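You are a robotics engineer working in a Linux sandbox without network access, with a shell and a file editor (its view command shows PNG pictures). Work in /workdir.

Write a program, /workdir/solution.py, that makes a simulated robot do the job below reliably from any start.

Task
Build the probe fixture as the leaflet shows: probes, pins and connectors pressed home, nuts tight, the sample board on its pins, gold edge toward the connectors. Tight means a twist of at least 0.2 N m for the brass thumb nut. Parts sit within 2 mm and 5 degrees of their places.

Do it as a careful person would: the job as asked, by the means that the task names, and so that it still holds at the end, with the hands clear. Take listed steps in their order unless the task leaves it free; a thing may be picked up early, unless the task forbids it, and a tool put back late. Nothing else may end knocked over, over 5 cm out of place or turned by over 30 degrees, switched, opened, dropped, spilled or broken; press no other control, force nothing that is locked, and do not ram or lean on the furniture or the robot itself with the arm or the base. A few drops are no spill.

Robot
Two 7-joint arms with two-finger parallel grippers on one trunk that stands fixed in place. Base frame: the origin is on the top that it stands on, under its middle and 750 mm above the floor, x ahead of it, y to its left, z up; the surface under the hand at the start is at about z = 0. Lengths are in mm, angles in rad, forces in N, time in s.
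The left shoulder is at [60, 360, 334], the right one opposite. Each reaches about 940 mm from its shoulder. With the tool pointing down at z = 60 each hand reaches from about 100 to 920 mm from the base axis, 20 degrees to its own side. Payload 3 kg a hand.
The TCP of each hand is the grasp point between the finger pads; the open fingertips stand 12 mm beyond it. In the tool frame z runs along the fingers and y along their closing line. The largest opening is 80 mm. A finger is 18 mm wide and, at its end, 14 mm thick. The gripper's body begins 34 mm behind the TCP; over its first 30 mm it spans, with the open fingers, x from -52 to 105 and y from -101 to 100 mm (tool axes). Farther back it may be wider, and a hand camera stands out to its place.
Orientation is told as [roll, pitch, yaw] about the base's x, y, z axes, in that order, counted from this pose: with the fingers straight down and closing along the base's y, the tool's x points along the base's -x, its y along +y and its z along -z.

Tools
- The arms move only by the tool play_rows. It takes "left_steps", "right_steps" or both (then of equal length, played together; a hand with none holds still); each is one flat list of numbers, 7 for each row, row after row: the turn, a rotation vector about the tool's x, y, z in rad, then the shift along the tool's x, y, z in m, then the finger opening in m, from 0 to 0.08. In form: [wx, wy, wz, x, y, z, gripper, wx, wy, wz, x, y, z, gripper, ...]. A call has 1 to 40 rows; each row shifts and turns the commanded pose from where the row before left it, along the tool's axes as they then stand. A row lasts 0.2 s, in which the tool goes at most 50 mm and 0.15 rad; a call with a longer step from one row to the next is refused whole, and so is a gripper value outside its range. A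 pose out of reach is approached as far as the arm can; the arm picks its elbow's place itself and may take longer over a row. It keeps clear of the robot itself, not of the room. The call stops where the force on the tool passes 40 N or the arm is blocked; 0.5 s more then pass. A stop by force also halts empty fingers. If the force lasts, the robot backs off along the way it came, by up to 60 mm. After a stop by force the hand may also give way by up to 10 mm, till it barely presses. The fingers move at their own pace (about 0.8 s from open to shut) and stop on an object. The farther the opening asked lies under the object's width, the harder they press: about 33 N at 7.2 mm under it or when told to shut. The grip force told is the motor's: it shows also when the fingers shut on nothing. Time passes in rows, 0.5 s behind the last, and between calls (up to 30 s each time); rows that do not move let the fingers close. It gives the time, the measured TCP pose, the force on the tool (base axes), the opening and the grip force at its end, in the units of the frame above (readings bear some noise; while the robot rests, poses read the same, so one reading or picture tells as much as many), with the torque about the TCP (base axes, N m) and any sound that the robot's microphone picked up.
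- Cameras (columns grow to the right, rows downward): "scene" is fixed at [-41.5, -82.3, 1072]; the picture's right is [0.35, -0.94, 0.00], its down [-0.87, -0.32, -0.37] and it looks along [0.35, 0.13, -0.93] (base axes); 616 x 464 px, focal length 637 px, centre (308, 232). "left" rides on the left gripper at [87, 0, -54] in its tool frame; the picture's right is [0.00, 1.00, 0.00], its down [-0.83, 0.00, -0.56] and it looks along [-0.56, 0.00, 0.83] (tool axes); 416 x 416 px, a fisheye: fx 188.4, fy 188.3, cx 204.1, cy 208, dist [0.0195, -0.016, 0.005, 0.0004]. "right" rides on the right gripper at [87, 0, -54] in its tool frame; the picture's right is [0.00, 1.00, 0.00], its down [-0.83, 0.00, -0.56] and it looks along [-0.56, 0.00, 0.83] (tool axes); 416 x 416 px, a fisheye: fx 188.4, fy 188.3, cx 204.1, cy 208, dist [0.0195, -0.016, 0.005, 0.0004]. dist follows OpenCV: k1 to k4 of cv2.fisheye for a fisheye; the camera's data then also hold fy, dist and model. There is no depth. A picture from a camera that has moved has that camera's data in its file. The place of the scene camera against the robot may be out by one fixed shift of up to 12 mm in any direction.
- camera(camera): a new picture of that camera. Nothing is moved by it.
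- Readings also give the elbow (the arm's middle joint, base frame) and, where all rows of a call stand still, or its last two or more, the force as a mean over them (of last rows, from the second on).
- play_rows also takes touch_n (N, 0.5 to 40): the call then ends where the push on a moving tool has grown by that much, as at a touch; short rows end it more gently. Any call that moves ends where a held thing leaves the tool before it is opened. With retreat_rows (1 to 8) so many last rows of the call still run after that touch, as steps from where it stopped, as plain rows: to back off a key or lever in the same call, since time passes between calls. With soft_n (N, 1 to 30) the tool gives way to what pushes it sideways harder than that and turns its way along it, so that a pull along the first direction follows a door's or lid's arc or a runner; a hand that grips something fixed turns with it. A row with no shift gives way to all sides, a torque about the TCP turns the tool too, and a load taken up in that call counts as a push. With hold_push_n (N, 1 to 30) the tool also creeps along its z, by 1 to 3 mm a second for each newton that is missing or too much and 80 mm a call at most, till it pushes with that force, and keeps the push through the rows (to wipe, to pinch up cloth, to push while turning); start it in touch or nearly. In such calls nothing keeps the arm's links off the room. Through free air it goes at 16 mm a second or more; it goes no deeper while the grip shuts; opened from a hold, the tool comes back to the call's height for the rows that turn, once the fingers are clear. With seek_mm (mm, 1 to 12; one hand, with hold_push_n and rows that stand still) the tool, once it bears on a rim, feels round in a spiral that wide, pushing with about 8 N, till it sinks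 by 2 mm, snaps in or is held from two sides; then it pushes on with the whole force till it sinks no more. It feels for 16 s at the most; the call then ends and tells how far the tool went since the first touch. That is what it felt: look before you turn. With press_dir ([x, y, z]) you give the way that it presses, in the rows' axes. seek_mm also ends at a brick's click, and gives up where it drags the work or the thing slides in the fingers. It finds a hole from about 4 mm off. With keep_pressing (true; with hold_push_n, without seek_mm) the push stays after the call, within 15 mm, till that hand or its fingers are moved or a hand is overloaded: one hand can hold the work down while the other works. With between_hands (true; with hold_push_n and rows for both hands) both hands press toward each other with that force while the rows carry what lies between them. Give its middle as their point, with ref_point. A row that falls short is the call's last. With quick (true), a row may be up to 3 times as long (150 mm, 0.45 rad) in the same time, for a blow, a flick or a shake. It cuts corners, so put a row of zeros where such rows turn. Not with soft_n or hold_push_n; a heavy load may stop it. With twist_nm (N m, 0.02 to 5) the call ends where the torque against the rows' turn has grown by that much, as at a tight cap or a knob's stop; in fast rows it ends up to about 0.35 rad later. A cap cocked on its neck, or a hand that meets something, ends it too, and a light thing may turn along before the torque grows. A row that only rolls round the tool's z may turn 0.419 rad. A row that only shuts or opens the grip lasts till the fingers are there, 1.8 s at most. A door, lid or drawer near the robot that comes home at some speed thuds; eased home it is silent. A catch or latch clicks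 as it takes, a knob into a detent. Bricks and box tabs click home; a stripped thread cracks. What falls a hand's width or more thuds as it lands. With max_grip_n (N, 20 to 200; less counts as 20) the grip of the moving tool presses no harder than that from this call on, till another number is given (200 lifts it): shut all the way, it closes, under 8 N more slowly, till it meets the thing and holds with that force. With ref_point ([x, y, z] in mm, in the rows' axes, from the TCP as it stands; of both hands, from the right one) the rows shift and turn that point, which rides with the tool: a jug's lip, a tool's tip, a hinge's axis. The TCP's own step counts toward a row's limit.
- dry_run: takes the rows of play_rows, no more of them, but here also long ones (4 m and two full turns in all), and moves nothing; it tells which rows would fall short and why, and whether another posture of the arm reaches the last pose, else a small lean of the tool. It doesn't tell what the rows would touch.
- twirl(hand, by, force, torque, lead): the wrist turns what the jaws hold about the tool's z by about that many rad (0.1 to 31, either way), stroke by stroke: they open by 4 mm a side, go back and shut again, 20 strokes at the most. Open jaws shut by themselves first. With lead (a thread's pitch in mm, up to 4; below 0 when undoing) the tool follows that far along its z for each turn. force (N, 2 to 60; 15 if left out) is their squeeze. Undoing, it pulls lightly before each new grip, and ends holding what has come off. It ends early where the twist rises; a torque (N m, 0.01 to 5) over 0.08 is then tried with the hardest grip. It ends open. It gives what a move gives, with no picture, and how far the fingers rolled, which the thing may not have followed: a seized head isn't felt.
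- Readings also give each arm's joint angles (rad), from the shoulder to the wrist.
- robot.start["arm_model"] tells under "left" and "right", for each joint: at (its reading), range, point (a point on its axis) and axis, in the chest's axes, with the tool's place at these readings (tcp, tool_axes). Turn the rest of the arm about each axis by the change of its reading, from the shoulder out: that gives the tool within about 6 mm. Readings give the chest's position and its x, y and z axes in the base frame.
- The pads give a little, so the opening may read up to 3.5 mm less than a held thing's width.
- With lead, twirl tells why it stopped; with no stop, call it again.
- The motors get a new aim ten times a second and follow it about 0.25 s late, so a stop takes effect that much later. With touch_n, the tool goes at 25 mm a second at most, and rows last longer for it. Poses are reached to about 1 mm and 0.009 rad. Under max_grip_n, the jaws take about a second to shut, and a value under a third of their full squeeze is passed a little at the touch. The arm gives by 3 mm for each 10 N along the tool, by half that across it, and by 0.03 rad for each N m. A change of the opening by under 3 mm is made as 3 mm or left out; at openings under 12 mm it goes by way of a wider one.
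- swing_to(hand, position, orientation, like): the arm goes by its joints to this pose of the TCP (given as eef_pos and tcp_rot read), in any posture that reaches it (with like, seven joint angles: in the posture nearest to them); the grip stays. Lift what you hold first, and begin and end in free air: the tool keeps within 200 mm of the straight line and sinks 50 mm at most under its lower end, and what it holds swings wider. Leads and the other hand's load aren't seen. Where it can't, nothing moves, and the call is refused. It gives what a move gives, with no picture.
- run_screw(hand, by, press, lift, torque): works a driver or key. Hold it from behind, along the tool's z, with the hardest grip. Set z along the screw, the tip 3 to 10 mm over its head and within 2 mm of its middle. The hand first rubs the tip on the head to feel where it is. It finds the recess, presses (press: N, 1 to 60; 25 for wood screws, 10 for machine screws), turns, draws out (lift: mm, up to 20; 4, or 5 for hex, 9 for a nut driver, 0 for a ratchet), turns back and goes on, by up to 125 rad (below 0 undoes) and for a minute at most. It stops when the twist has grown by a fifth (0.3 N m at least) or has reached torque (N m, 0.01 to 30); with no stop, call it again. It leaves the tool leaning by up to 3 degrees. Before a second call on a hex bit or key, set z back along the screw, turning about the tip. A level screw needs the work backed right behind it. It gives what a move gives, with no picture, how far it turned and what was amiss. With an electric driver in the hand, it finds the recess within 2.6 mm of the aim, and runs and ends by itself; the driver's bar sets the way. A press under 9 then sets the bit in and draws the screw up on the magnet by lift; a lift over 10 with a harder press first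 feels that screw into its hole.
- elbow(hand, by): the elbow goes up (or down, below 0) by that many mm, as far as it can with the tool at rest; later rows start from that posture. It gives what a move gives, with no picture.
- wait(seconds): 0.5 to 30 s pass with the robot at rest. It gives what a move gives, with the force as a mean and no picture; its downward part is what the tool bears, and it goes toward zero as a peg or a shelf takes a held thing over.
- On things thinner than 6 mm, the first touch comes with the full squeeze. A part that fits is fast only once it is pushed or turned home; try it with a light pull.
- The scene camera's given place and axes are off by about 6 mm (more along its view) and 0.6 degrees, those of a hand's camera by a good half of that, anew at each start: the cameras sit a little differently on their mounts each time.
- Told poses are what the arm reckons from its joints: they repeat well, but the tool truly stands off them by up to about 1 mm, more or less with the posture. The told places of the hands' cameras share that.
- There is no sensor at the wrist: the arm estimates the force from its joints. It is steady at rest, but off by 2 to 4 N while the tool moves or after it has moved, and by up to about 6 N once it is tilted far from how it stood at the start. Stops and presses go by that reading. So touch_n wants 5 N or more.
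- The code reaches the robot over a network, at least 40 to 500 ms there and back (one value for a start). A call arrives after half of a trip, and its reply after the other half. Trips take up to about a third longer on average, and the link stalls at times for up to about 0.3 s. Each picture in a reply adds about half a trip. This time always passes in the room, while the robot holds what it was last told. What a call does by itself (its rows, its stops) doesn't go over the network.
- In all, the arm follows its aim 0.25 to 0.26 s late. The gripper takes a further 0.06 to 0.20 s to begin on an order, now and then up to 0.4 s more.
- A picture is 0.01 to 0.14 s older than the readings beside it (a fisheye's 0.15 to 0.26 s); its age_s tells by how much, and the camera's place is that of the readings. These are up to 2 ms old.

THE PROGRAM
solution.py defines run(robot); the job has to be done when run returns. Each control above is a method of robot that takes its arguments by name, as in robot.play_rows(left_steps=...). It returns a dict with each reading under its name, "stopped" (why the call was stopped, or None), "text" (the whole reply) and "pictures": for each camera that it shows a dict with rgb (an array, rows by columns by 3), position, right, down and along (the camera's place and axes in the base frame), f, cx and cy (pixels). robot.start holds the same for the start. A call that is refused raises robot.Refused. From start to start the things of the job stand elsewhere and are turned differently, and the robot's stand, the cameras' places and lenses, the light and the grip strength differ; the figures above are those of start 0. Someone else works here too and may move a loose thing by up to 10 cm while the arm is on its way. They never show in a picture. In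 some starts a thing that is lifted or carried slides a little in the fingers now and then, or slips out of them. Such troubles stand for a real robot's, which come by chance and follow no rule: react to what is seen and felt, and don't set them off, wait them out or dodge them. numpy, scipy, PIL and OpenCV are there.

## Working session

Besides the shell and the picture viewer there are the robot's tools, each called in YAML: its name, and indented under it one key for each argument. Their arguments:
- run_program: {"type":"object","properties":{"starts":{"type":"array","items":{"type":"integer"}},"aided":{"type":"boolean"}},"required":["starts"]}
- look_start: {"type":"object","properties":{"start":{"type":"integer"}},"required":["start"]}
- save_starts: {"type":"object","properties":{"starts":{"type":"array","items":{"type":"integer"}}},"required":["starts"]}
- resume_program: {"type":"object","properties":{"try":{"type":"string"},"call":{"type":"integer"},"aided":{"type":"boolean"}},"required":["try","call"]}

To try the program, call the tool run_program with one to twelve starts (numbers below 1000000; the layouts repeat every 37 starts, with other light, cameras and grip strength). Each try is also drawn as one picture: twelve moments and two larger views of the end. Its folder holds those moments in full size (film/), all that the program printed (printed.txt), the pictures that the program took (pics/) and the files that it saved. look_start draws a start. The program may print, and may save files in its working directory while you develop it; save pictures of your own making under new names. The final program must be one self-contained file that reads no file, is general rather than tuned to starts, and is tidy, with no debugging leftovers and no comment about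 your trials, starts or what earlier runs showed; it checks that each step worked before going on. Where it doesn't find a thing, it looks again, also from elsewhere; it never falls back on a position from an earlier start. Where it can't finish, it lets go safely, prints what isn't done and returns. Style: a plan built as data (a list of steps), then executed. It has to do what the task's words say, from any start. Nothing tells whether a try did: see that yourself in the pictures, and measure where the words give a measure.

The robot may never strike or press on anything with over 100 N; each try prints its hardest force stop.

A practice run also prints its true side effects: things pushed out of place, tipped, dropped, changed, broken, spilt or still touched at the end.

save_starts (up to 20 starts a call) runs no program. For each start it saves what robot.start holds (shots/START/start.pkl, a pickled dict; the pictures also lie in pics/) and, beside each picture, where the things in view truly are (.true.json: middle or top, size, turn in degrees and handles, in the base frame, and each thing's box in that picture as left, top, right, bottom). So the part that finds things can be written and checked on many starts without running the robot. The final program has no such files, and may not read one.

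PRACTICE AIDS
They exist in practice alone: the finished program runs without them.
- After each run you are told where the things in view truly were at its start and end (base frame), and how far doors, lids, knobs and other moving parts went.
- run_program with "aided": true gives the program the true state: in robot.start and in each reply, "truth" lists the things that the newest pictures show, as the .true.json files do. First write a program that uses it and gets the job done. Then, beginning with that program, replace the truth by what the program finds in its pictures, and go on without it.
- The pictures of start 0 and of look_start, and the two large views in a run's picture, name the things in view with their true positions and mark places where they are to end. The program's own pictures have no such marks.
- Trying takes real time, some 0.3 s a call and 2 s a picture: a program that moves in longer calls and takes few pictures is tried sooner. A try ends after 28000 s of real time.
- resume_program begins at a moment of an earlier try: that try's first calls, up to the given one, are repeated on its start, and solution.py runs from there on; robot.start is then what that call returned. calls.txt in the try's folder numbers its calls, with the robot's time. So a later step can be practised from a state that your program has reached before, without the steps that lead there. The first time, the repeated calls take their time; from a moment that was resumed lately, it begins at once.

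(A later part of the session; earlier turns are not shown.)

```bash
cd /workdir/w/src; cat 50_match.py 60_arm.py
```

```text
def weighted(views, middles):
    """Each view with the numbers of the places that it is among the nearest to, and its weight for them."""
    ranges = np.zeros((len(views), len(middles)), np.float32)
    for view, row in zip(views, ranges):
        row += length(middles - view.eye.p)
        near = np.flatnonzero(row < 400)
        row[near] *= np.where(view.sees(middles[near]), 1, 3)
    least = ranges.min(0)
    for view, row in zip(views, ranges):
        weight = (least / row) ** 2
        near = np.flatnonzero(weight > 0.4)
        for start in range(0, len(near), 2000):
            yield view, near[start:start + 2000], weight[near[start:start + 2000]]


def colour_share(shape, R, middles, views, width, count=20):
    """For many poses at once: how much of the shape's colours the views show there."""
    shares = 1.0
    for name in dict.fromkeys(shape.tints):
        spots = shape.spots[shape.tints == name] - np.float32(shape.middle)
        spots = spots[np.linspace(0, len(spots) - 1, min(len(spots), count)).astype(int)]
        sums = np.zeros((2, len(R)))
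        for view, at, weight in weighted(views, middles):
            pixels = view.project(spots @ np.float32(R[at]).transpose(0, 2, 1) + middles[at, None])
            seen = pick_up(view.clear, pixels)
            sums[:, at] += weight * np.array([pick_up(view.colour(name, width), pixels) * seen, 0.8 * seen + 0.2]).sum(2)
        shares = shares * (sums[0] / sums[1] + (0 if name == shape.solids[0].colour else 0.7))
    return shares


def edge_share(shape, R, middles, views, width, count):
    """For many poses at once: how well about so many points of the shape's edges match the views."""
    sums = np.zeros((2, len(R)))
    for view, at, weight in weighted(views, middles):
        axes = np.float32(R[at]).transpose(0, 2, 1)
        origin = np.float32(middles[at] - R[at] @ shape.middle)[:, None]
        eyes = ((np.float32(view.eye.p) - origin) @ np.float32(R[at]))[:, 0]
        points, directions, facing = shape.outline(eyes, 1 + len(shape.edges) // count)
        pixels = view.project(points @ axes + origin)
        along = unit(view.project((points + directions) @ axes + origin) - pixels)
        seen = facing * pick_up(view.clear, pixels)
        agreed = -agreement(pick_up(view.lines(width), pixels), along)
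        sums[:, at] += weight * np.array([agreed * seen, 0.8 * seen + 0.2 * facing]).sum(2)
    return sums[0] / (sums[1] + 1e-6) + 0.1


def match(thing, views, others=()):
    """How well a placed thing explains the views, from zero to one. A missing edge or colour weighs heavily."""
    shape, pose = thing.shape, thing.pose
    edges, colours, most = np.zeros((2, shape.groups[-1] + 1)), {}, 0
    for view in views:
        weight = (100 / length(view.eye.p - thing.middle)) ** 2
        _, pixels, normals, groups = trace(view, shape, pose, others)
        offsets, clearness = edge_offsets(view, pixels, normals, 1.0)
        np.add.at(edges[0], groups, weight * clearness * np.exp(-0.7 * offsets ** 2))
        np.add.at(edges[1], groups, weight)
        most = max(most, len(groups) / len(shape.edges))
        tints, fronts = shape.tints_seen(pose.inverse()(view.eye.p))
        spots, seen = pose(shape.spots), unhidden(view, pose(fronts), others)
        for name in set(tints[seen]) - {""}:
            pixels = view.project(spots[seen & (tints == name)])
            telling = np.where(pick_up(view.rgb, pixels).max(1) > GLARE, 0.1, 1)
            shown = pick_up(view.colour(name, 0), pixels)
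            colours[name] = colours.get(name, 0) + weight * np.array([shown @ telling, telling.sum()])
    if not colours or not edges.any():
        return 0.0
    shares = [(np.sqrt(got * total).sum() / total.sum()) ** 2 for got, total in (edges, np.transpose(list(colours.values())))]
    return np.prod(shares) * min(1, most / 0.15) / thing.kind.shown


def calibrate(pictures):
    """From pictures of an open hand: its camera's place in the tool frame, and the gripper's colour."""
    view = View({**pictures[0], "rgb": np.median([picture["rgb"] for picture in pictures], 0)}, MOUNT)
    shifts = np.array(list(product(np.arange(-10, 10.1, 1.0), repeat=3)))
    tried = PADS, np.tile(np.eye(3), (len(shifts), 1, 1)), PADS.middle + shifts, [view], 1.0
    rough = Pose(p=shifts[np.argmax(edge_share(*tried, 100) * colour_share(*tried))])
    pads = fit(PADS, rough, [view], [0.004] * 3 + [3] * 3, pivot=MOUNT.p)
    return pads.inverse() @ MOUNT, pick_up(blur(view.rgb, 5), view.project(np.array([22, 0, -52])))


# ---------------------------------------------------------------- finding things

SURE = 0.41


def nearest(views, point, count=4):
    """The views that show a point best."""
    ranked = sorted((view for view in views if view.sees(point)), key=lambda view: length(view.eye.p - point))
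    return [view for view in ranked[:count] if length(view.eye.p - point) < 2.4 * length(ranked[0].eye.p - point)]


def best_apart(scores, points, apart, count):
    """The numbers of the best scores whose points lie apart."""
    chosen, scores = [], scores.copy()
    while len(chosen) < count and len(scores) and scores.max() > 0:
        chosen.append(scores.argmax())
        scores[length(points - points[chosen[-1]]) < apart] = 0
    return chosen


def seen_from_all(views, points, image_of):
    """The mean, over the nearest views, of what a map made from each view shows at the points."""
    sums = np.zeros((2, len(points)))
    for view, at, weight in weighted(views, points):
        pixels = view.project(points[at])
        sums[:, at] += weight * pick_up(view.clear, pixels) * np.array([pick_up(image_of(view), pixels), 1 + 0 * at])
    return sums[0] / (sums[1] + 0.05)


def promising(shape, middles, views, others):
    """The free places where the views show the shape's main colour and some edges; lone patches first."""
    reach, tint = min(12, round(np.sort(shape.halves[0])[1] / 3, 1)), shape.solids[0].colour
    merit = seen_from_all(views, middles, lambda view: view.colour(tint, reach))
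    merit *= np.tanh(8 * seen_from_all(views, middles, lambda view: view.busy(2.5 * reach)))
    middles, merit = middles[merit > 0.12], merit[merit > 0.12]
    if shape.radius < 50 and len(middles):
        merit *= 1.1 - seen_from_all(views, middles, lambda view: view.colour(tint, 12))
    middles = middles[np.argsort(-merit)]
    for other in others:
        near = np.flatnonzero(length(middles - other.middle) < other.shape.radius + 4)
        middles = np.delete(middles, near[other.gap(middles[near]) < 2], 0)
    return middles[:8000 if tint in ("grey", "steel") else 1200]


def polish(shape, stance, R, middles, views, step):
    """Improves rough poses by trying many around each of them, in ever smaller steps."""
    free = np.array([stance.lean, stance.lean, stance.period > 0, 1, 1, 1.5 * (stance.level is None)])
    trials = np.random.default_rng(0).normal(size=(int(20 * free.sum()), 6)) * free
    trials[0] = 0
    for size in step * np.array([0.8, 0.55, 0.35, 0.2]):
        tried_R = turn(trials[:, :3] * size / shape.radius) @ R[:, None]
        tried_middles = middles[:, None] + trials[:, 3:] * size
        tried = shape, tried_R.reshape(-1, 3, 3), tried_middles.reshape(-1, 3), views, round(1 + size) / 2
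        best = np.arange(len(R)), (edge_share(*tried, 130) * colour_share(*tried)).reshape(len(R), -1).argmax(1)
        R, middles = tried_R[best], tried_middles[best]
    return [Pose(axes, middle - axes @ shape.middle) for axes, middle in zip(R, middles)]


def settle(thing, views, others, shift=3.0):
    """Fits a resting thing to the views, and scores it anew. A tipped thing loses by reaching into others."""
    lean, rise = 0.1 * thing.stance.lean, shift if thing.stance.level is None else 0.7
    thing.pose = fit(thing.shape, thing.pose, views, [lean, lean, 0.2, shift, shift, rise], others)
    thing.score = match(thing, views, others)
    for other in others:
        if thing.pose.R[2, 2] < 0.9 and length(other.middle - thing.middle) < other.shape.radius + thing.shape.radius:
            thing.score *= np.exp(-6 * (other.gap(thing.pose(thing.shape.cloud)) < -1.5).mean())
    return thing


def straighten(thing):
    """Lays a thing that is nearly level quite level. A round one is turned so that its y axis is level."""
    pose, axis = thing.pose, thing.pose.R[:, 2]
    if thing.kind.round and abs(axis[2]) < 0.999:
        level = unit(np.cross(Z, axis))
        pose = Pose(np.array([np.cross(level, axis), level, axis]).T, pose.p)
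    tilt = min((tilt_of(way) for way in (*pose.R.T, *-pose.R.T) if way[2] > 0.5), key=length)
    thing.pose = pose.turned(-tilt, thing.middle) if length(tilt) * thing.shape.radius < 1.6 else pose
    return thing


def search(kind, stance, count, views, area, levels, others):
    """Candidates for a kind of thing in one stance, in an area (least and most x, then y), at about these levels."""
    shape = kind.shape.from_above(stance.axes)
    step = float(np.clip(shape.radius / 9, 2.5, 7))
    lift = -((kind.shape.cloud - shape.middle) @ stance.axes.T)[:, 2].min()
    heights = lift + np.array(levels if stance.level is None else [stance.level])
    middles = np.array(list(product(spread(*area[:2], step), spread(*area[2:], step), heights)))
    yaws = spread(-stance.period / 2, stance.period / 2, 1.8 * step / shape.radius)
    middles = promising(shape, middles, views, others)
    if not len(middles):
        return []
    R, middles = np.tile(turn(yaws[:, None] * Z) @ stance.axes, (len(middles), 1, 1)), np.repeat(middles, len(yaws), 0)
    width = round(step) / 2
    if len(R) > 5000:
        rough = (colour_share(shape, R, middles, views, width, 8) if shape.radius > 50
                 else edge_share(shape, R, middles, views, width, 24))
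        kept = np.argsort(-rough)[:5000]
        R, middles = R[kept], middles[kept]
    scores = colour_share(shape, R, middles, views, width) * edge_share(shape, R, middles, views, width, 100)
    keys = np.hstack([middles * [1, 1, 0.3], R[:, :, 0] * shape.radius / 2, R[:, :, 2] * shape.radius / 2])
    best = best_apart(scores, keys, 3.5 * step, 2 * count + (2 if shape.radius > 50 else 12))
    poses = polish(shape, stance, R[best], middles[best], views, step) if best else []
    if abs(stance.axes[2, 2]) < 0.1:
        poses += [pose.turned(np.pi * Z, pose(shape.middle)) for pose in poses[:2 * count]]
    things = [Thing(kind.shape, pose, kind, stance) for pose in poses]
    return [settle(thing, nearest(views, thing.middle), others) for thing in things]


def overlap(one, other):
    """Whether two things claim the same space."""
    if length(one.middle - other.middle) > one.shape.radius + other.shape.radius:
        return False
    return any((b.gap(a.pose(a.shape.core)) < 0).mean() > 0.2 for a, b in ((one, other), (other, one)))


def certain(thing, views):
    """Whether a thing matches well, and was seen twice from near enough for its size."""
    ranges = np.array([length(view.eye.p - thing.middle) for view in views if view.sees(thing.middle)]) - 1.5 * thing.shape.radius
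    return thing.score >= SURE and (ranges < 170).any() and (ranges < 235).sum() >= 2


def find(kind, count, views, area, levels, others, stances, plausible):
    """Plausible things of a kind, best first. Later stances are tried only while fewer than count are certain."""
    candidates, best = [], []
    for stance in stances:
        sure = [thing for thing in best if certain(thing, views)]
        if len(sure) >= count:
            break
        candidates += filter(plausible, search(kind, stance, count - len(sure), views, area, levels, [*others, *sure]))
        best = []
        for thing in sorted(candidates, key=lambda thing: -thing.score):
            if thing.score >= thing.stance.least and len(best) < count + 2 and not any(overlap(thing, t) for t in [*best, *others]):
                best.append(thing)
    return sorted(best, key=lambda thing: not certain(thing, views))


def find_bulky(views, area):
    """Points on what else stands on the table: dark bins, which are tall, and cloth."""
    xs, ys = spread(*area[:2], 8), spread(*area[2:], 8)
    grid = np.array(list(product(xs, ys, [40.0])))
    dark, cloth = (seen_from_all(views, grid, lambda view: view.colour(name, 0)) for name in ("black", "cloth"))
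    taken = cv2.morphologyEx(np.uint8(dark + cloth > 0.55).reshape(len(xs), -1), cv2.MORPH_OPEN, np.ones((6, 6)))
    count, labels = cv2.connectedComponents(taken)
    patches = [labels.ravel() == label for label in range(1, count)]
    return np.vstack([np.zeros((0, 3))] + [grid[patch] + rise * Z for patch in patches
                                           for rise in ((5, 40, 75) if dark[patch].mean() > 0.2 else (5,))])


# ---------------------------------------------------------------- the arms

CARRY, ROLL = 160, 0.41

# Outer points of the hand and the wrist, and how far each must stay from the other arm's column and from the mast.
BULGES = np.array([(0, 100, -70), (0, -100, -70), (105, 0, -70), (0, 0, -207)])
BULGE_ROOM = np.array([(122, 68), (122, 68), (122, 68), (194, 98)])


class Mishap(Exception):
    """Something went otherwise than planned; the step can be tried again."""


class Arm:
    """One arm: where it is and where it is told to be, what it holds, and its camera."""

    def __init__(self, robot, side):
        self.robot, self.side, self.sign = robot, side, 1 if side == "left" else -1
        self.shoulder = np.add(robot.start["arm_model"][side]["point"][0], robot.start["chest position"])
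        self.rest = Pose(tool_axes(0), self.shoulder + [200, 380 * self.sign, 6])
        self.columns = np.array([self.shoulder[:2] * [1, -1] - [14, 0], [self.shoulder[0] - 100, 0]])
        self.read(robot.start)
        self.aim, self.opening = self.pose, 80
        self.mount, self.white = MOUNT, None
        self.held, self.grip = None, None
        self.shunned = []

    def read(self, reply):
        roll, pitch, yaw = reply[f"{self.side}_tcp_rot"]
        self.pose = Pose(tool_axes(yaw, pitch, roll), reply[f"{self.side}_eef_pos"])
        self.gap, self.joints = reply[f"{self.side}_opening"], reply[f"{self.side}_joint angles"]

    @property
    def resting(self):
        return length(self.aim.p - self.rest.p) < 10

    def bearing(self, pose):
        """The tool's tilt, its yaw without the tilt, and how far that yaw is from the middle of the wrist's range."""
        tilt = tilt_of(-pose.R[:, 2])
        x, y, _ = pose.p - self.shoulder
        middle = np.arctan2(y, x) - self.sign * np.pi / 4
        twist = wrap(Pose(turn(-tilt) @ pose.R).yaw + np.pi - middle)
        return tilt, middle + twist, twist

    def strain(self, pose):
        """How hard it is to come down to a pose: near zero at ease, large at a limit of the joints."""
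        tilt, _, twist = self.bearing(pose)
        down = pose.R[:, 2]
        wrists = pose.p + np.linspace(0, max(0, CARRY - pose.p[2]), 4)[:, None] * Z - 207 * down - self.shoulder
        spans = np.hypot(wrists @ down, length(np.cross(wrists, down)) - 88)
        room = length(pose(BULGES)[:, None, :2] - self.columns) - BULGE_ROOM
        excess = [(220 - spans.min()) / 8, (spans.max() - 675) / 12, (abs(twist) - 2.1) / 0.2, (20 - room.min()) / 6,
                  (-self.sign * pose.p[1] - 300) / 25]
        failed = sum(np.exp(-(length(pose.p - other.p) / 35) ** 2 - (angle_between(pose, other) / 0.45) ** 2)
                     for other in self.shunned)
        return np.exp(np.minimum(excess, 9)).sum() + 10 * failed + 0.1 * abs(twist)

    def route(self, target, height):
        """Poses that lead up, across and over the target, around the shoulder and within the wrist's range."""
        ends = []
        for pose in (self.aim, target):
            tilt, yaw, _ = self.bearing(pose)
            ends.append([*pose.p[:2] - self.shoulder[:2], max(pose.p[2], height), yaw, *tilt])
        ends = np.array(ends)
        change = ends[1] - ends[0]
        closest = 300 if self.held and self.held.kind.name in LARGE else min(330, *length(ends[:, :2]))
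        count = int(max(length(change[:3]) / 44, (abs(change[3]) + length(change[4:])) / 0.14)) + 2
        between = np.linspace(*ends, count)
        between[:, :2] *= np.maximum(1, closest / length(between[:, :2]))[:, None]
        return [Pose(turn(tilt) @ tool_axes(yaw), self.shoulder * [1, 1, 0] + [x, y, z])
                for x, y, z, yaw, *tilt in (ends[0], *between, ends[1])]

    def rows(self, poses, step, swing):
        """Rows that lead through the poses, none longer than step and swing. A mere roll may be as long as ROLL."""
        rows = []
        for start, end in zip([self.aim, *poses], poses):
            vector, shift = turn_of(start.R.T @ end.R), start.R.T @ (end.p - start.p)
            rolls = length(shift) < 0.9 and length(vector[:2]) < min(0.045, 0.2 * length(vector))
            count = int(max(length(shift) / step, length(vector) / max(swing, ROLL * rolls))) + 1
            rows += [[*vector / count, *turn(-vector * i / count) @ shift / count / 1000, self.opening / 1000]
                     for i in range(count)]
        return np.array(rows)

    def steps(self, rows):
        return {f"{self.side}_steps": rows.ravel().tolist()}

    def reaches(self, poses):
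        rows = self.rows(poses[:-1][::1 + len(poses) // 12] + poses[-1:], 200, 1.5)
        return "fall short" not in self.robot.dry_run(**self.steps(rows))["text"]

    def play(self, poses, step=46, strict=True, **options):
        """Leads the tool through the poses. Tells whether one of the options stopped it, and what was heard.

        If strict, it is a Mishap to fall short or to be stopped otherwise.
        """
        rows, end = self.rows(poses, step, 0.145), poses[-1]
        for part in np.array_split(rows, (len(rows) + 39) // 40):
            reply = self.robot.play_rows(**self.steps(part), **options)
            self.read(reply)
            short = "out of reach" in reply["text"]
            if reply["stopped"] or short:
                break
        if reply["stopped"] or short or "hold_push_n" in options:
            self.aim = self.pose
        elif length(end.p - self.aim.p) > 25:
            self.aim = end.turned(beyond(turn_of(self.pose.R @ end.R.T), 0.012), end.p) + beyond(self.pose.p - end.p, 0.8)
        else:
            self.aim = end
        if self.held:
            self.held.pose = self.pose @ self.grip.pose.inverse()
            if self.gap < self.grip.width / 2:
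                thing, self.held = self.held, None
                thing.score = 0
                raise Mishap(f"the {thing.kind.name} slipped out of the fingers")
        if strict and (short or (reply["stopped"] and not options)):
            self.shunned.append(end)
            raise Mishap(f"the {self.side} arm {'fell short' if short else 'was stopped on its way'}")
        return bool(reply["stopped"]), reply["text"]

    def unwind(self):
        """Rises, and brings the elbow back over the line from the shoulder to the hand. If hemmed in, it swings free."""
        self.play([self.aim + max(0, CARRY - self.aim.p[2]) * Z], strict=False)
        target = self.aim if self.aim.p[2] > CARRY - 5 else Pose(self.aim.R, (340, 100 * self.sign, 300))
        _, yaw, twist = self.bearing(target)
        like = np.array(self.joints) * [0, 1, 0, 1, 1, 1, 0]
        like[[0, 6]] = self.sign * np.array([twist - yaw, twist]) - np.pi / 4
        angles = Rotation.from_matrix(target.R @ tool_axes(0)).as_euler("xyz")
        try:
            self.read(self.robot.swing_to(hand=self.side, position=target.p.tolist(), orientation=angles.tolist(), like=like.tolist()))
            self.aim = target
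        except self.robot.Refused as refusal:
            print(f"The {self.side} arm keeps its posture: {refusal}")

    def go(self, target, **options):
        return self.play([target, target], **options)

    def open(self, opening):
        self.opening, self.held = min(80, opening), None
        self.play([self.aim], strict=False)

    def shut(self):
        self.opening = 0
        self.play([self.aim], strict=False)

    def shove(self, force, depth):
        """Pushes down by this depth with about this force. Tells what was heard.

        Under the load the arm gives way upward and, the more it is stretched, outward; the rows make up for both.
        """
        outward = (self.aim.p - self.shoulder) * [1, 1, 0]
        give = 0.3 * force * (Z + unit(outward) * np.interp(length(outward), (240, 380), (0, 0.3)))
        poses = [self.aim + (-share * give - down * Z) for share, down in ((0.6, 0), (0.7, depth), (1.1, depth), (1.1, depth))]
        return self.play(poses, step=1.2, touch_n=force + 4)[1]

    def seek(self, force, width):
        """Feels round for a hole, pushing down. Tells what was heard."""
        return self.play([self.aim] * 8, hold_push_n=force, press_dir=(-self.aim.R[2]).tolist(), seek_mm=width)[1]

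    def shoot(self):
        return self.robot.camera(camera=self.side)["pictures"][self.side], self.pose, round(self.gap)

    def view(self, picture, pose, gap):
        view = View(picture, pose @ self.mount, self.white)
        view.cover(hand(gap, gap), pose, grow=0.5)
        return view

    def look(self):
        return self.view(*self.shoot())
```

```bash
cd /workdir/w/src; cat 70_plan.py 80_bench.py
```

```text
# ---------------------------------------------------------------- choosing grips

TOO_HARD = 25
FIXED = "base", "tray"

# One way to have a part in hand: the part's pose, and by how much the fingers open around it.
Hold = namedtuple("Hold", "cost arm grip pose play")


class Surroundings:
    """What stands near a place, as points, to tell how cramped the hand would be there."""

    def __init__(self, place, things, bulky):
        groups = [(thing.pose(thing.shape.cloud), 1.3 if thing.kind.name in FIXED else 2.0 if thing.seat else 3.0, thing)
                  for thing in things if length(thing.middle - place) < thing.shape.radius + 300] + [(bulky, 8.0, None)]
        groups = [(points[(length((points - place)[:, :2]) < 260) & (points[:, 2] > place[2] - 70)], *rest)
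                  for points, *rest in groups]
        self.points = np.vstack([points for points, _, _ in groups])
        self.owners = np.repeat(np.arange(len(groups)), [len(points) for points, _, _ in groups])
        self.margins, self.things = np.array([group[1] for group in groups]), [group[2] for group in groups]

    def costs(self, shape, tool):
        """For each neighbour, a cost that grows as the hand comes near it."""
        points = tool.inverse()(self.points)
        depth, across = points[:, 2], length(points[:, :2])
        near = (depth < 25) & (across < np.where(depth < -20, 135, 75))
        gaps = np.full(len(self.things), 100.0)
        np.minimum.at(gaps, self.owners[near], shape.gap(points[near]))
        costs = 4 * np.exp(-gaps / self.margins)
        costs[-1] = min(costs[-1], 10)
        return costs

    def cramp(self, shape, tool):
        return self.costs(shape, tool).sum() + np.exp(min(9, -shape.lowest(tool) / 0.7))


def tilt_cost(tool):
    return 3 * max(0, 1 + tool.R[2, 2]) ** 0.5 + (TOO_HARD if tool.R[2, 2] > -0.6 else 0)


def holds(arms, grip, poses, surroundings, plays):
    """For each arm that can, the cheapest way to have a part in this grip at one of the poses."""
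    best = {}
    for pose in poses:
        tool = pose @ grip.pose
        if tilt_cost(tool) > TOO_HARD:
            continue
        costs = {arm: arm.strain(tool) + tilt_cost(tool) + 0.3 * arm.resting for arm in arms}
        for rank, play in enumerate(plays):
            hopeful = [arm for arm in arms if costs[arm] + rank < (best[arm].cost if arm in best else TOO_HARD)]
            cramp = hopeful and surroundings.cramp(hand(grip.width, grip.width + play), tool)
            for arm in hopeful:
                if costs[arm] + rank + cramp < (best[arm].cost if arm in best else TOO_HARD):
                    best[arm] = Hold(costs[arm] + rank + cramp, arm, grip, pose, play)
    return list(best.values())


def snatch(arms, thing, surroundings):
    """The cheapest hold of any sort, straight or askew, by which a cramped part can at least be taken out."""
    cloud, (long, *_, high) = thing.pose(thing.shape.cloud), thing.shape.halves[0]
    line = long * X if long > high else high * Z

    def hold(values):
        along, across, back, yaw, pitch, roll = values
        R = turn(yaw * Z) @ tool_axes(0, pitch, roll)
        tool = Pose(R, thing.pose(thing.shape.middle + np.sin(along) * line) + R @ [7 * np.sin(across), 0, -2 - 5.5 * np.sin(back)])
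        x, y, z = tool.inverse()(cloud).T
        between = y[(abs(x) < 11) & (z < 14)]
        tool, width = tool + R[:, 1] * (between.min() + between.max()) / 2, round(np.ptp(between)) + 1
        closing = abs(R[:, 1] @ thing.pose.R)
        skew = np.arccos(min(1, max(length(closing[:2]), closing[2]) if thing.kind.round else closing.max()))
        cost = (20 * skew ** 2 + np.sin(along) ** 2 + np.sin(across) ** 2 + np.sin(back) + width / 12 + tilt_cost(tool)
                + surroundings.cramp(hand(width - 4, width + 3), tool) + TOO_HARD * (width > 70))
        grip = Grip(thing.pose.inverse() @ tool, width, None)
        return min((Hold(cost + arm.strain(tool), arm, grip, thing.pose, 4) for arm in arms), key=lambda one: one.cost), values

    random = np.random.default_rng(0)
    tried = [hold(random.normal(size=6) * [2, 2, 2, 9, 0.35, 0.15]) for _ in range(600)]
    for size in (0.4, 0.25, 0.15, 0.1, 0.05):
        tried = sorted(tried, key=lambda trial: trial[0].cost)[:12]
        tried += [hold(values + size * random.normal(size=6) * [2, 2, 2, 1, 0.6, 0.4]) for _, values in tried * 15]
    return min((one for one, _ in tried), key=lambda one: one.cost)


def clash(one, other, pose):
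    """Whether two hands come too near, the other one at this pose in the frame of the one."""
    return any((a.gap(b_pose(b.cloud)) < np.where(b.cloud[:, 2] > -34.5, 0.5, 3)).any()
               for a, b, b_pose in ((one, other, pose), (other, one, pose.inverse())))


def meeting(giver, given, taker, taken, twins):
    """Where two arms can hold one part in these grips: the cost, the giver's pose, and the part's twin for the taker."""
    best = TOO_HARD, None, None
    giving, taking = hand(given.width, given.width + 7), hand(taken.width, taken.width + 10)
    for twin in twins:
        other = given.pose.inverse() @ twin @ taken.pose
        if any(clash(giving, taking, other + apart) for apart in (0, -25 * other.R[:, 2], -55 * other.R[:, 2], 25 * Z, 60 * Z)):
            continue
        toward = unit(Z - other.R[:, 2]) * -giver.sign
        side = unit(np.cross(toward, X if abs(toward[0]) < 0.9 else Y))
        for swing, roll in product((0, 0.5, -0.5), np.arange(12) * np.pi / 6):
            R = turn(swing * Z) @ turn(roll * Y) @ np.array([side, toward, np.cross(side, toward)])
            tool = Pose(R, (350, 0, 260))
            cost = sum(arm.strain(pose) + 2 * (1 + pose.R[2, 2]) ** 2 for arm, pose in ((giver, tool), (taker, tool @ other)))
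            best = min(best, (cost + abs(swing), tool, twin), key=lambda choice: choice[0])
    return best


# How a part gets to its seat: straight, through the other hand (with place and tool), or by way of a free spot.
Way = namedtuple("Way", "cost thing pick place tool twin", defaults=(None, None, None))


def best_way(arms, thing, seat, at_thing, at_seat, bound):
    """The cheapest way to bring a thing to the seat, if one costs less than the bound."""
    kind, best, picks, places = thing.kind, Way(bound, None, None), [], []
    here, there = ([pose @ twin for twin in kind.twins] for pose in (thing.pose, seat))
    for grip in kind.grips:
        if grip.cost + 1 > best.cost:
            break
        taken = holds(arms, grip, here, at_thing, (13, 7))
        put = holds(arms, grip, there, at_seat, (7,)) if kind.goes_on_in(grip) else []
        picks, places = picks + taken, places + put
        for pick, place in product(taken, put):
            if pick.arm is place.arm and grip.cost + pick.cost + place.cost < best.cost:
                best = Way(grip.cost + pick.cost + place.cost, thing, pick, place)
    pairs = [(4 + pick.cost + pick.grip.cost + place.cost + place.grip.cost, pick, place)
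             for pick, place in product(picks, places) if pick.arm is not place.arm and kind.shape.radius < 50]
    for cost, pick, place in sorted(pairs, key=lambda pair: pair[0])[:1500]:
        if cost + 1 > best.cost:
            break
        extra, tool, twin = meeting(pick.arm, pick.grip, place.arm, place.grip, kind.twins[::3] if kind.round else kind.twins)
        if tool and cost + extra < best.cost:
            best = Way(cost + extra, thing, pick, place, tool, twin)
    for pick in picks:
        if 15 + pick.cost + pick.grip.cost < best.cost:
            best = Way(15 + pick.cost + pick.grip.cost, thing, pick)
    if best.cost > 20 and kind.shape.radius < 50:
        pick = snatch(arms, thing, at_thing)
        best = min(best, Way(17 + pick.cost, thing, pick), key=lambda way: way.cost)
    return best


# ---------------------------------------------------------------- keeping track of the table

TABLE = 70, 540, -540, 660


class Unfinished(Exception):
    """The job can't be finished."""


def assembly(parts):
    """The base with these parts seated on it, as one kind of thing. Where the plate is on, that is its main body."""
    parts = sorted(parts, key=lambda part: part.kind.name != "plate")
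    solids = [solid._replace(middle=part.seat(solid.middle)) for part in parts for solid in part.shape.solids]
    first = sum(part.kind.name == "plate" for part in parts)
    return replace(KINDS["base"], shape=Shape(*solids[:first], *BASE.solids, *solids[first:], step=4), shown=1 - len(parts) / 60)


class Bench:
    """The arms and what is known of the things before them. A thing with a score of zero is lost."""

    def __init__(self, robot):
        self.arms, self.refused = [Arm(robot, "right"), Arm(robot, "left")], robot.Refused
        self.things, self.trusted, self.bulky = [], [], np.zeros((0, 3))

    def known(self, name=None, but=None):
        adrift = not any(t.score > 0 and t.kind.name == "base" for t in self.things)
        return [t for t in self.things if t.score > 0 and not (t.seat and adrift) and t is not but and name in (None, t.kind.name)]

    @property
    def base(self):
        return self.known("base")[0]

    def surroundings(self, place, but=None):
        carried = [arm.held for arm in self.arms]
        return Surroundings(place, [thing for thing in self.known(but=but) if thing not in carried], self.bulky)

    def path(self, arm, target, lowest=CARRY):
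        """The lowest route to the target that keeps the hand and its load off the leaflet."""
        points = hand(80, 80).cloud[::12]
        if arm.held:
            points = np.vstack([points, arm.grip.pose.inverse()(arm.held.shape.cloud[::5])])
        for height in (lowest, lowest + 60, lowest + 140):
            route = arm.route(target, height)
            if all(leaflet.gap(pose(points)).min() > 15 for leaflet in self.known("leaflet") for pose in route):
                break
        return [*route, *[target + rise * Z for rise in (60, 40, 20) if target.p[2] + rise < height], target, target]

    def park(self, arm, lowest=CARRY):
        if not arm.resting:
            if not arm.reaches(self.path(arm, arm.rest, lowest)):
                arm.unwind()
            arm.play(self.path(arm, arm.rest, lowest))

    def try_travel(self, arm, target, onward=(), alone=True):
        """Takes the arm to the target, if it reaches that and the poses that follow. If not, the last is shunned."""
        for other in self.arms:
            if alone and other is not arm:
                self.park(other)
        if abs(arm.joints[2]) > 0.6:
            arm.unwind()
        path = self.path(arm, target)
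        arm.shunned.append([target, *onward][-1])
        if not arm.reaches([*path, *onward]):
            return False
        arm.play(path)
        arm.shunned.pop()
        return True

    def travel(self, arm, target, onward=(), alone=True):
        if not self.try_travel(arm, target, onward, alone):
            raise Mishap(f"the {arm.side} arm doesn't reach the place in that posture")

    def look_at(self, point, earlier=()):
        """A list with a close view of a point, from a side that the earlier views leave out, if a hand gets there."""
        near, options = self.surroundings(point + 60 * Z), []
        lowest = 92 if all(self.known(name) for name in ("base", "plate", "board")) else 145
        for yaw, pitch, far in product(np.arange(12) * np.pi / 6, (0, 0.35), (90, 130, 180)):
            R = tool_axes(yaw, pitch)
            pose = Pose(R, point - R @ [58 - 0.53 * far, 0, far])
            cost = far / 30 + pitch + near.cramp(hand(80, 80), pose + -20 * Z) + TOO_HARD * (pose.p[2] < lowest)
            cost += sum(5 * np.exp(-length(pose(MOUNT.p) - view.eye.p) / 50) for view in earlier)
            for arm in self.arms:
                effort = length(pose.p - arm.aim.p) / 300 + 0.5 * abs(arm.bearing(pose)[1] - arm.bearing(arm.aim)[1])
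                options.append((cost + effort + arm.strain(pose) + 100 * bool(arm.held), arm, pose))
        for _, arm, pose in sorted(options, key=lambda option: option[0])[:8]:
            arm.opening = 0 if arm.held else 80
            if self.try_travel(arm, pose):
                return [arm.look()]
        return []

    def sweep(self, shift=0):
        """Views of the whole table, taken with the free hands."""
        views = []
        for arm in [arm for arm in self.arms if not arm.held]:
            shots, arm.opening = [], 80
            for i, y in enumerate(np.arange(590, 140, -110) if arm.sign > 0 else np.arange(-510, 160, 110)):
                if self.try_travel(arm, Pose(tool_axes(0, 0.2), (315 + 90 * ((i + shift) % 2), y, CARRY))):
                    shots.append(arm.shoot())
            if arm.white is None:
                arm.mount, arm.white = calibrate([picture for picture, _, _ in shots])
            views += [arm.view(*shot) for shot in shots]
        return views

    def missing(self, kind):
        return kind.count - len(self.known(kind.name))

    def note(self, thing):
        thing.kind = KINDS[thing.kind.name]
        thing.shape = LEAFLET_STAND if thing.kind.name == "leaflet" else thing.kind.shape
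        self.things.append(straighten(thing))

    def locate(self, kinds, views, area, levels):
        """Notes the missing things of these kinds that the views show: first those that are easy to tell."""
        for kind, tray in product(kinds, self.known("tray")):
            for place in kind.racks:
                thing = Thing(kind.shape, tray.pose @ Pose(p=place), kind, Stance(np.eye(3), 0, 0, place[2]))
                if self.missing(kind) and not any(overlap(thing, other) for other in self.known()):
                    if settle(thing, nearest(views, thing.middle), self.known(), 1.0).score > 0.22:
                        self.note(thing)
        examined = []
        for stances in (slice(1), slice(None)):
            doubtful = []
            for kind in kinds:
                where = (400, 640, -400, 400) if kind.name == "leaflet" else area
                for thing in find(kind, self.missing(kind), views, where, levels, self.known(), kind.stances[stances], self.plausible):
                    if self.missing(kind) and (certain(thing, views) or kind.name == "leaflet"):
                        self.note(thing)
                    elif not any(other.kind is kind and overlap(thing, other) for other in examined):
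                        doubtful.append(thing)
            for thing in sorted(doubtful, key=lambda thing: -thing.score):
                if self.missing(thing.kind) and not any(overlap(thing, other) for other in self.known()):
                    examined.append(thing)
                    self.look_closer(thing, views)

    def plausible(self, thing):
        """Whether the thing is clear of the robot's trunk and of the table, and has something to rest on."""
        cloud = thing.pose(thing.shape.cloud)
        if min(length(arm.columns - thing.middle[:2]).min() for arm in self.arms) < 120 or cloud[:, 2].min() < -5:
            return False
        return (cloud[:, 2].min() < 5 or thing.kind.name in LARGE or any(other.gap(cloud).min() < 4 for other in self.known())
                or any(length(self.bulky - thing.middle) < 30))

    def look_closer(self, thing, views):
        """Notes a doubtful thing as two closer views show it, if they do."""
        count = len(views)
        for _ in range(2):
            views += self.look_at(thing.middle, views)
        area, level = around(thing.middle, 25), thing.shape.lowest(thing.pose)
        for thing in find(thing.kind, len(views) > count, views, area, [level], self.known(), thing.kind.stances, self.plausible)[:1]:
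            self.note(thing)

    def hunt(self, kind, place):
        """Looks for one more thing of a kind, near a place and then ever farther from it."""
        place, views, missing = np.array([*place[:2], 20]), [], self.missing(kind)
        levels = (12, 45, 80) if kind.name in LARGE else (4, 37, 70)[:2 + any(t.seat for t in self.known("plate"))]
        for reach, ring, count in ((50, 0, 2), (170, 90, 4), (330, 220, 6), (1200, 0, 0)):
            for angle in np.arange(count) * 2 * np.pi / max(1, count):
                spot = place + ring * np.array([np.cos(angle), np.sin(angle), 0])
                views += self.look_at(np.clip(spot, (130, -480, 0), (460, 600, 50)), views)
            views += [] if count else self.sweep(1)
            area = np.clip(around(place, reach), np.repeat(TABLE[::2], 2), np.repeat(TABLE[1::2], 2))
            self.locate([kind], views, area, levels)
            if self.missing(kind) < missing:
                return
        raise Unfinished(f"the {kind.name} wasn't found")

    def survey(self):
        for arm in self.arms:
            self.park(arm, lowest=340)
        views = self.sweep()
        self.bulky = find_bulky(views, (90, 620, -700, 800))
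        self.locate([KINDS[name] for name in LARGE], views, TABLE, [17])
        if not self.known("base"):
            self.hunt(KINDS["base"], (300, 100))
        area = TABLE
        for tray in self.known("tray"):
            area = np.clip(around(tray.middle, 260), (70, 70, -700, -700), (540, 540, 700, 700))
            for x, y in ((-55, 10), (-55, 90), (55, 90), (55, 10)):
                views += self.look_at(tray.pose((x, y, 15)), views)
        self.locate([kind for kind in KINDS.values() if kind.name not in LARGE], views, area, [5])
        for kind in KINDS.values():
            while kind.grips and self.missing(kind):
                self.hunt(kind, self.known("tray")[0].pose((0, 70, 0)) if self.known("tray") else (350, -100))

    def find_lost(self):
        """Looks again for whatever seems no longer to be where it was. What is there after all is trusted for a while."""
        self.trusted = []
        for thing in sorted((t for t in self.things if t.score == 0), key=lambda thing: thing.kind.name != "base"):
            self.hunt(assembly([t for t in self.things if t.seat]) if thing.kind.name == "base" else thing.kind, thing.middle)
            self.things.remove(thing)
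            self.trusted += [found for found in self.known(thing.kind.name) if length(found.middle - thing.middle) < 4]
            self.move_base(self.base.pose)

    def move_base(self, pose):
        self.base.pose = pose
        for thing in self.things:
            if thing.seat:
                thing.pose = pose @ thing.seat

    def check_base(self, view, but=None):
        """Fits the base to a new view."""
        cover = [plate for plate in self.known("plate", but) if plate.seat]
        kind, others = assembly(cover), [t for t in self.known(but=self.base) if t not in cover]
        level = Pose(turn(self.base.pose.yaw * Z), self.base.pose.p * [1, 1, 0])
        tried = []
        for step in (0, 3, 8):
            rough = polish(kind.shape, FLAT, level.R[None], level(kind.shape.middle)[None], [view], step)[0] if step else level
            pose = fit(kind.shape, rough, [view], [0, 0, 0.02, 2, 2, 0.4], others)
            tried.append((match(Thing(kind.shape, pose, kind), [view], others), pose))
            if tried[-1][0] > SURE:
                break
        score, pose = max(tried, key=lambda trial: trial[0])
        if score > 0.2:
            self.move_base(pose)
        elif self.base not in self.trusted:
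            self.base.score = 0
            raise Mishap("the base doesn't seem to be where it was")
```

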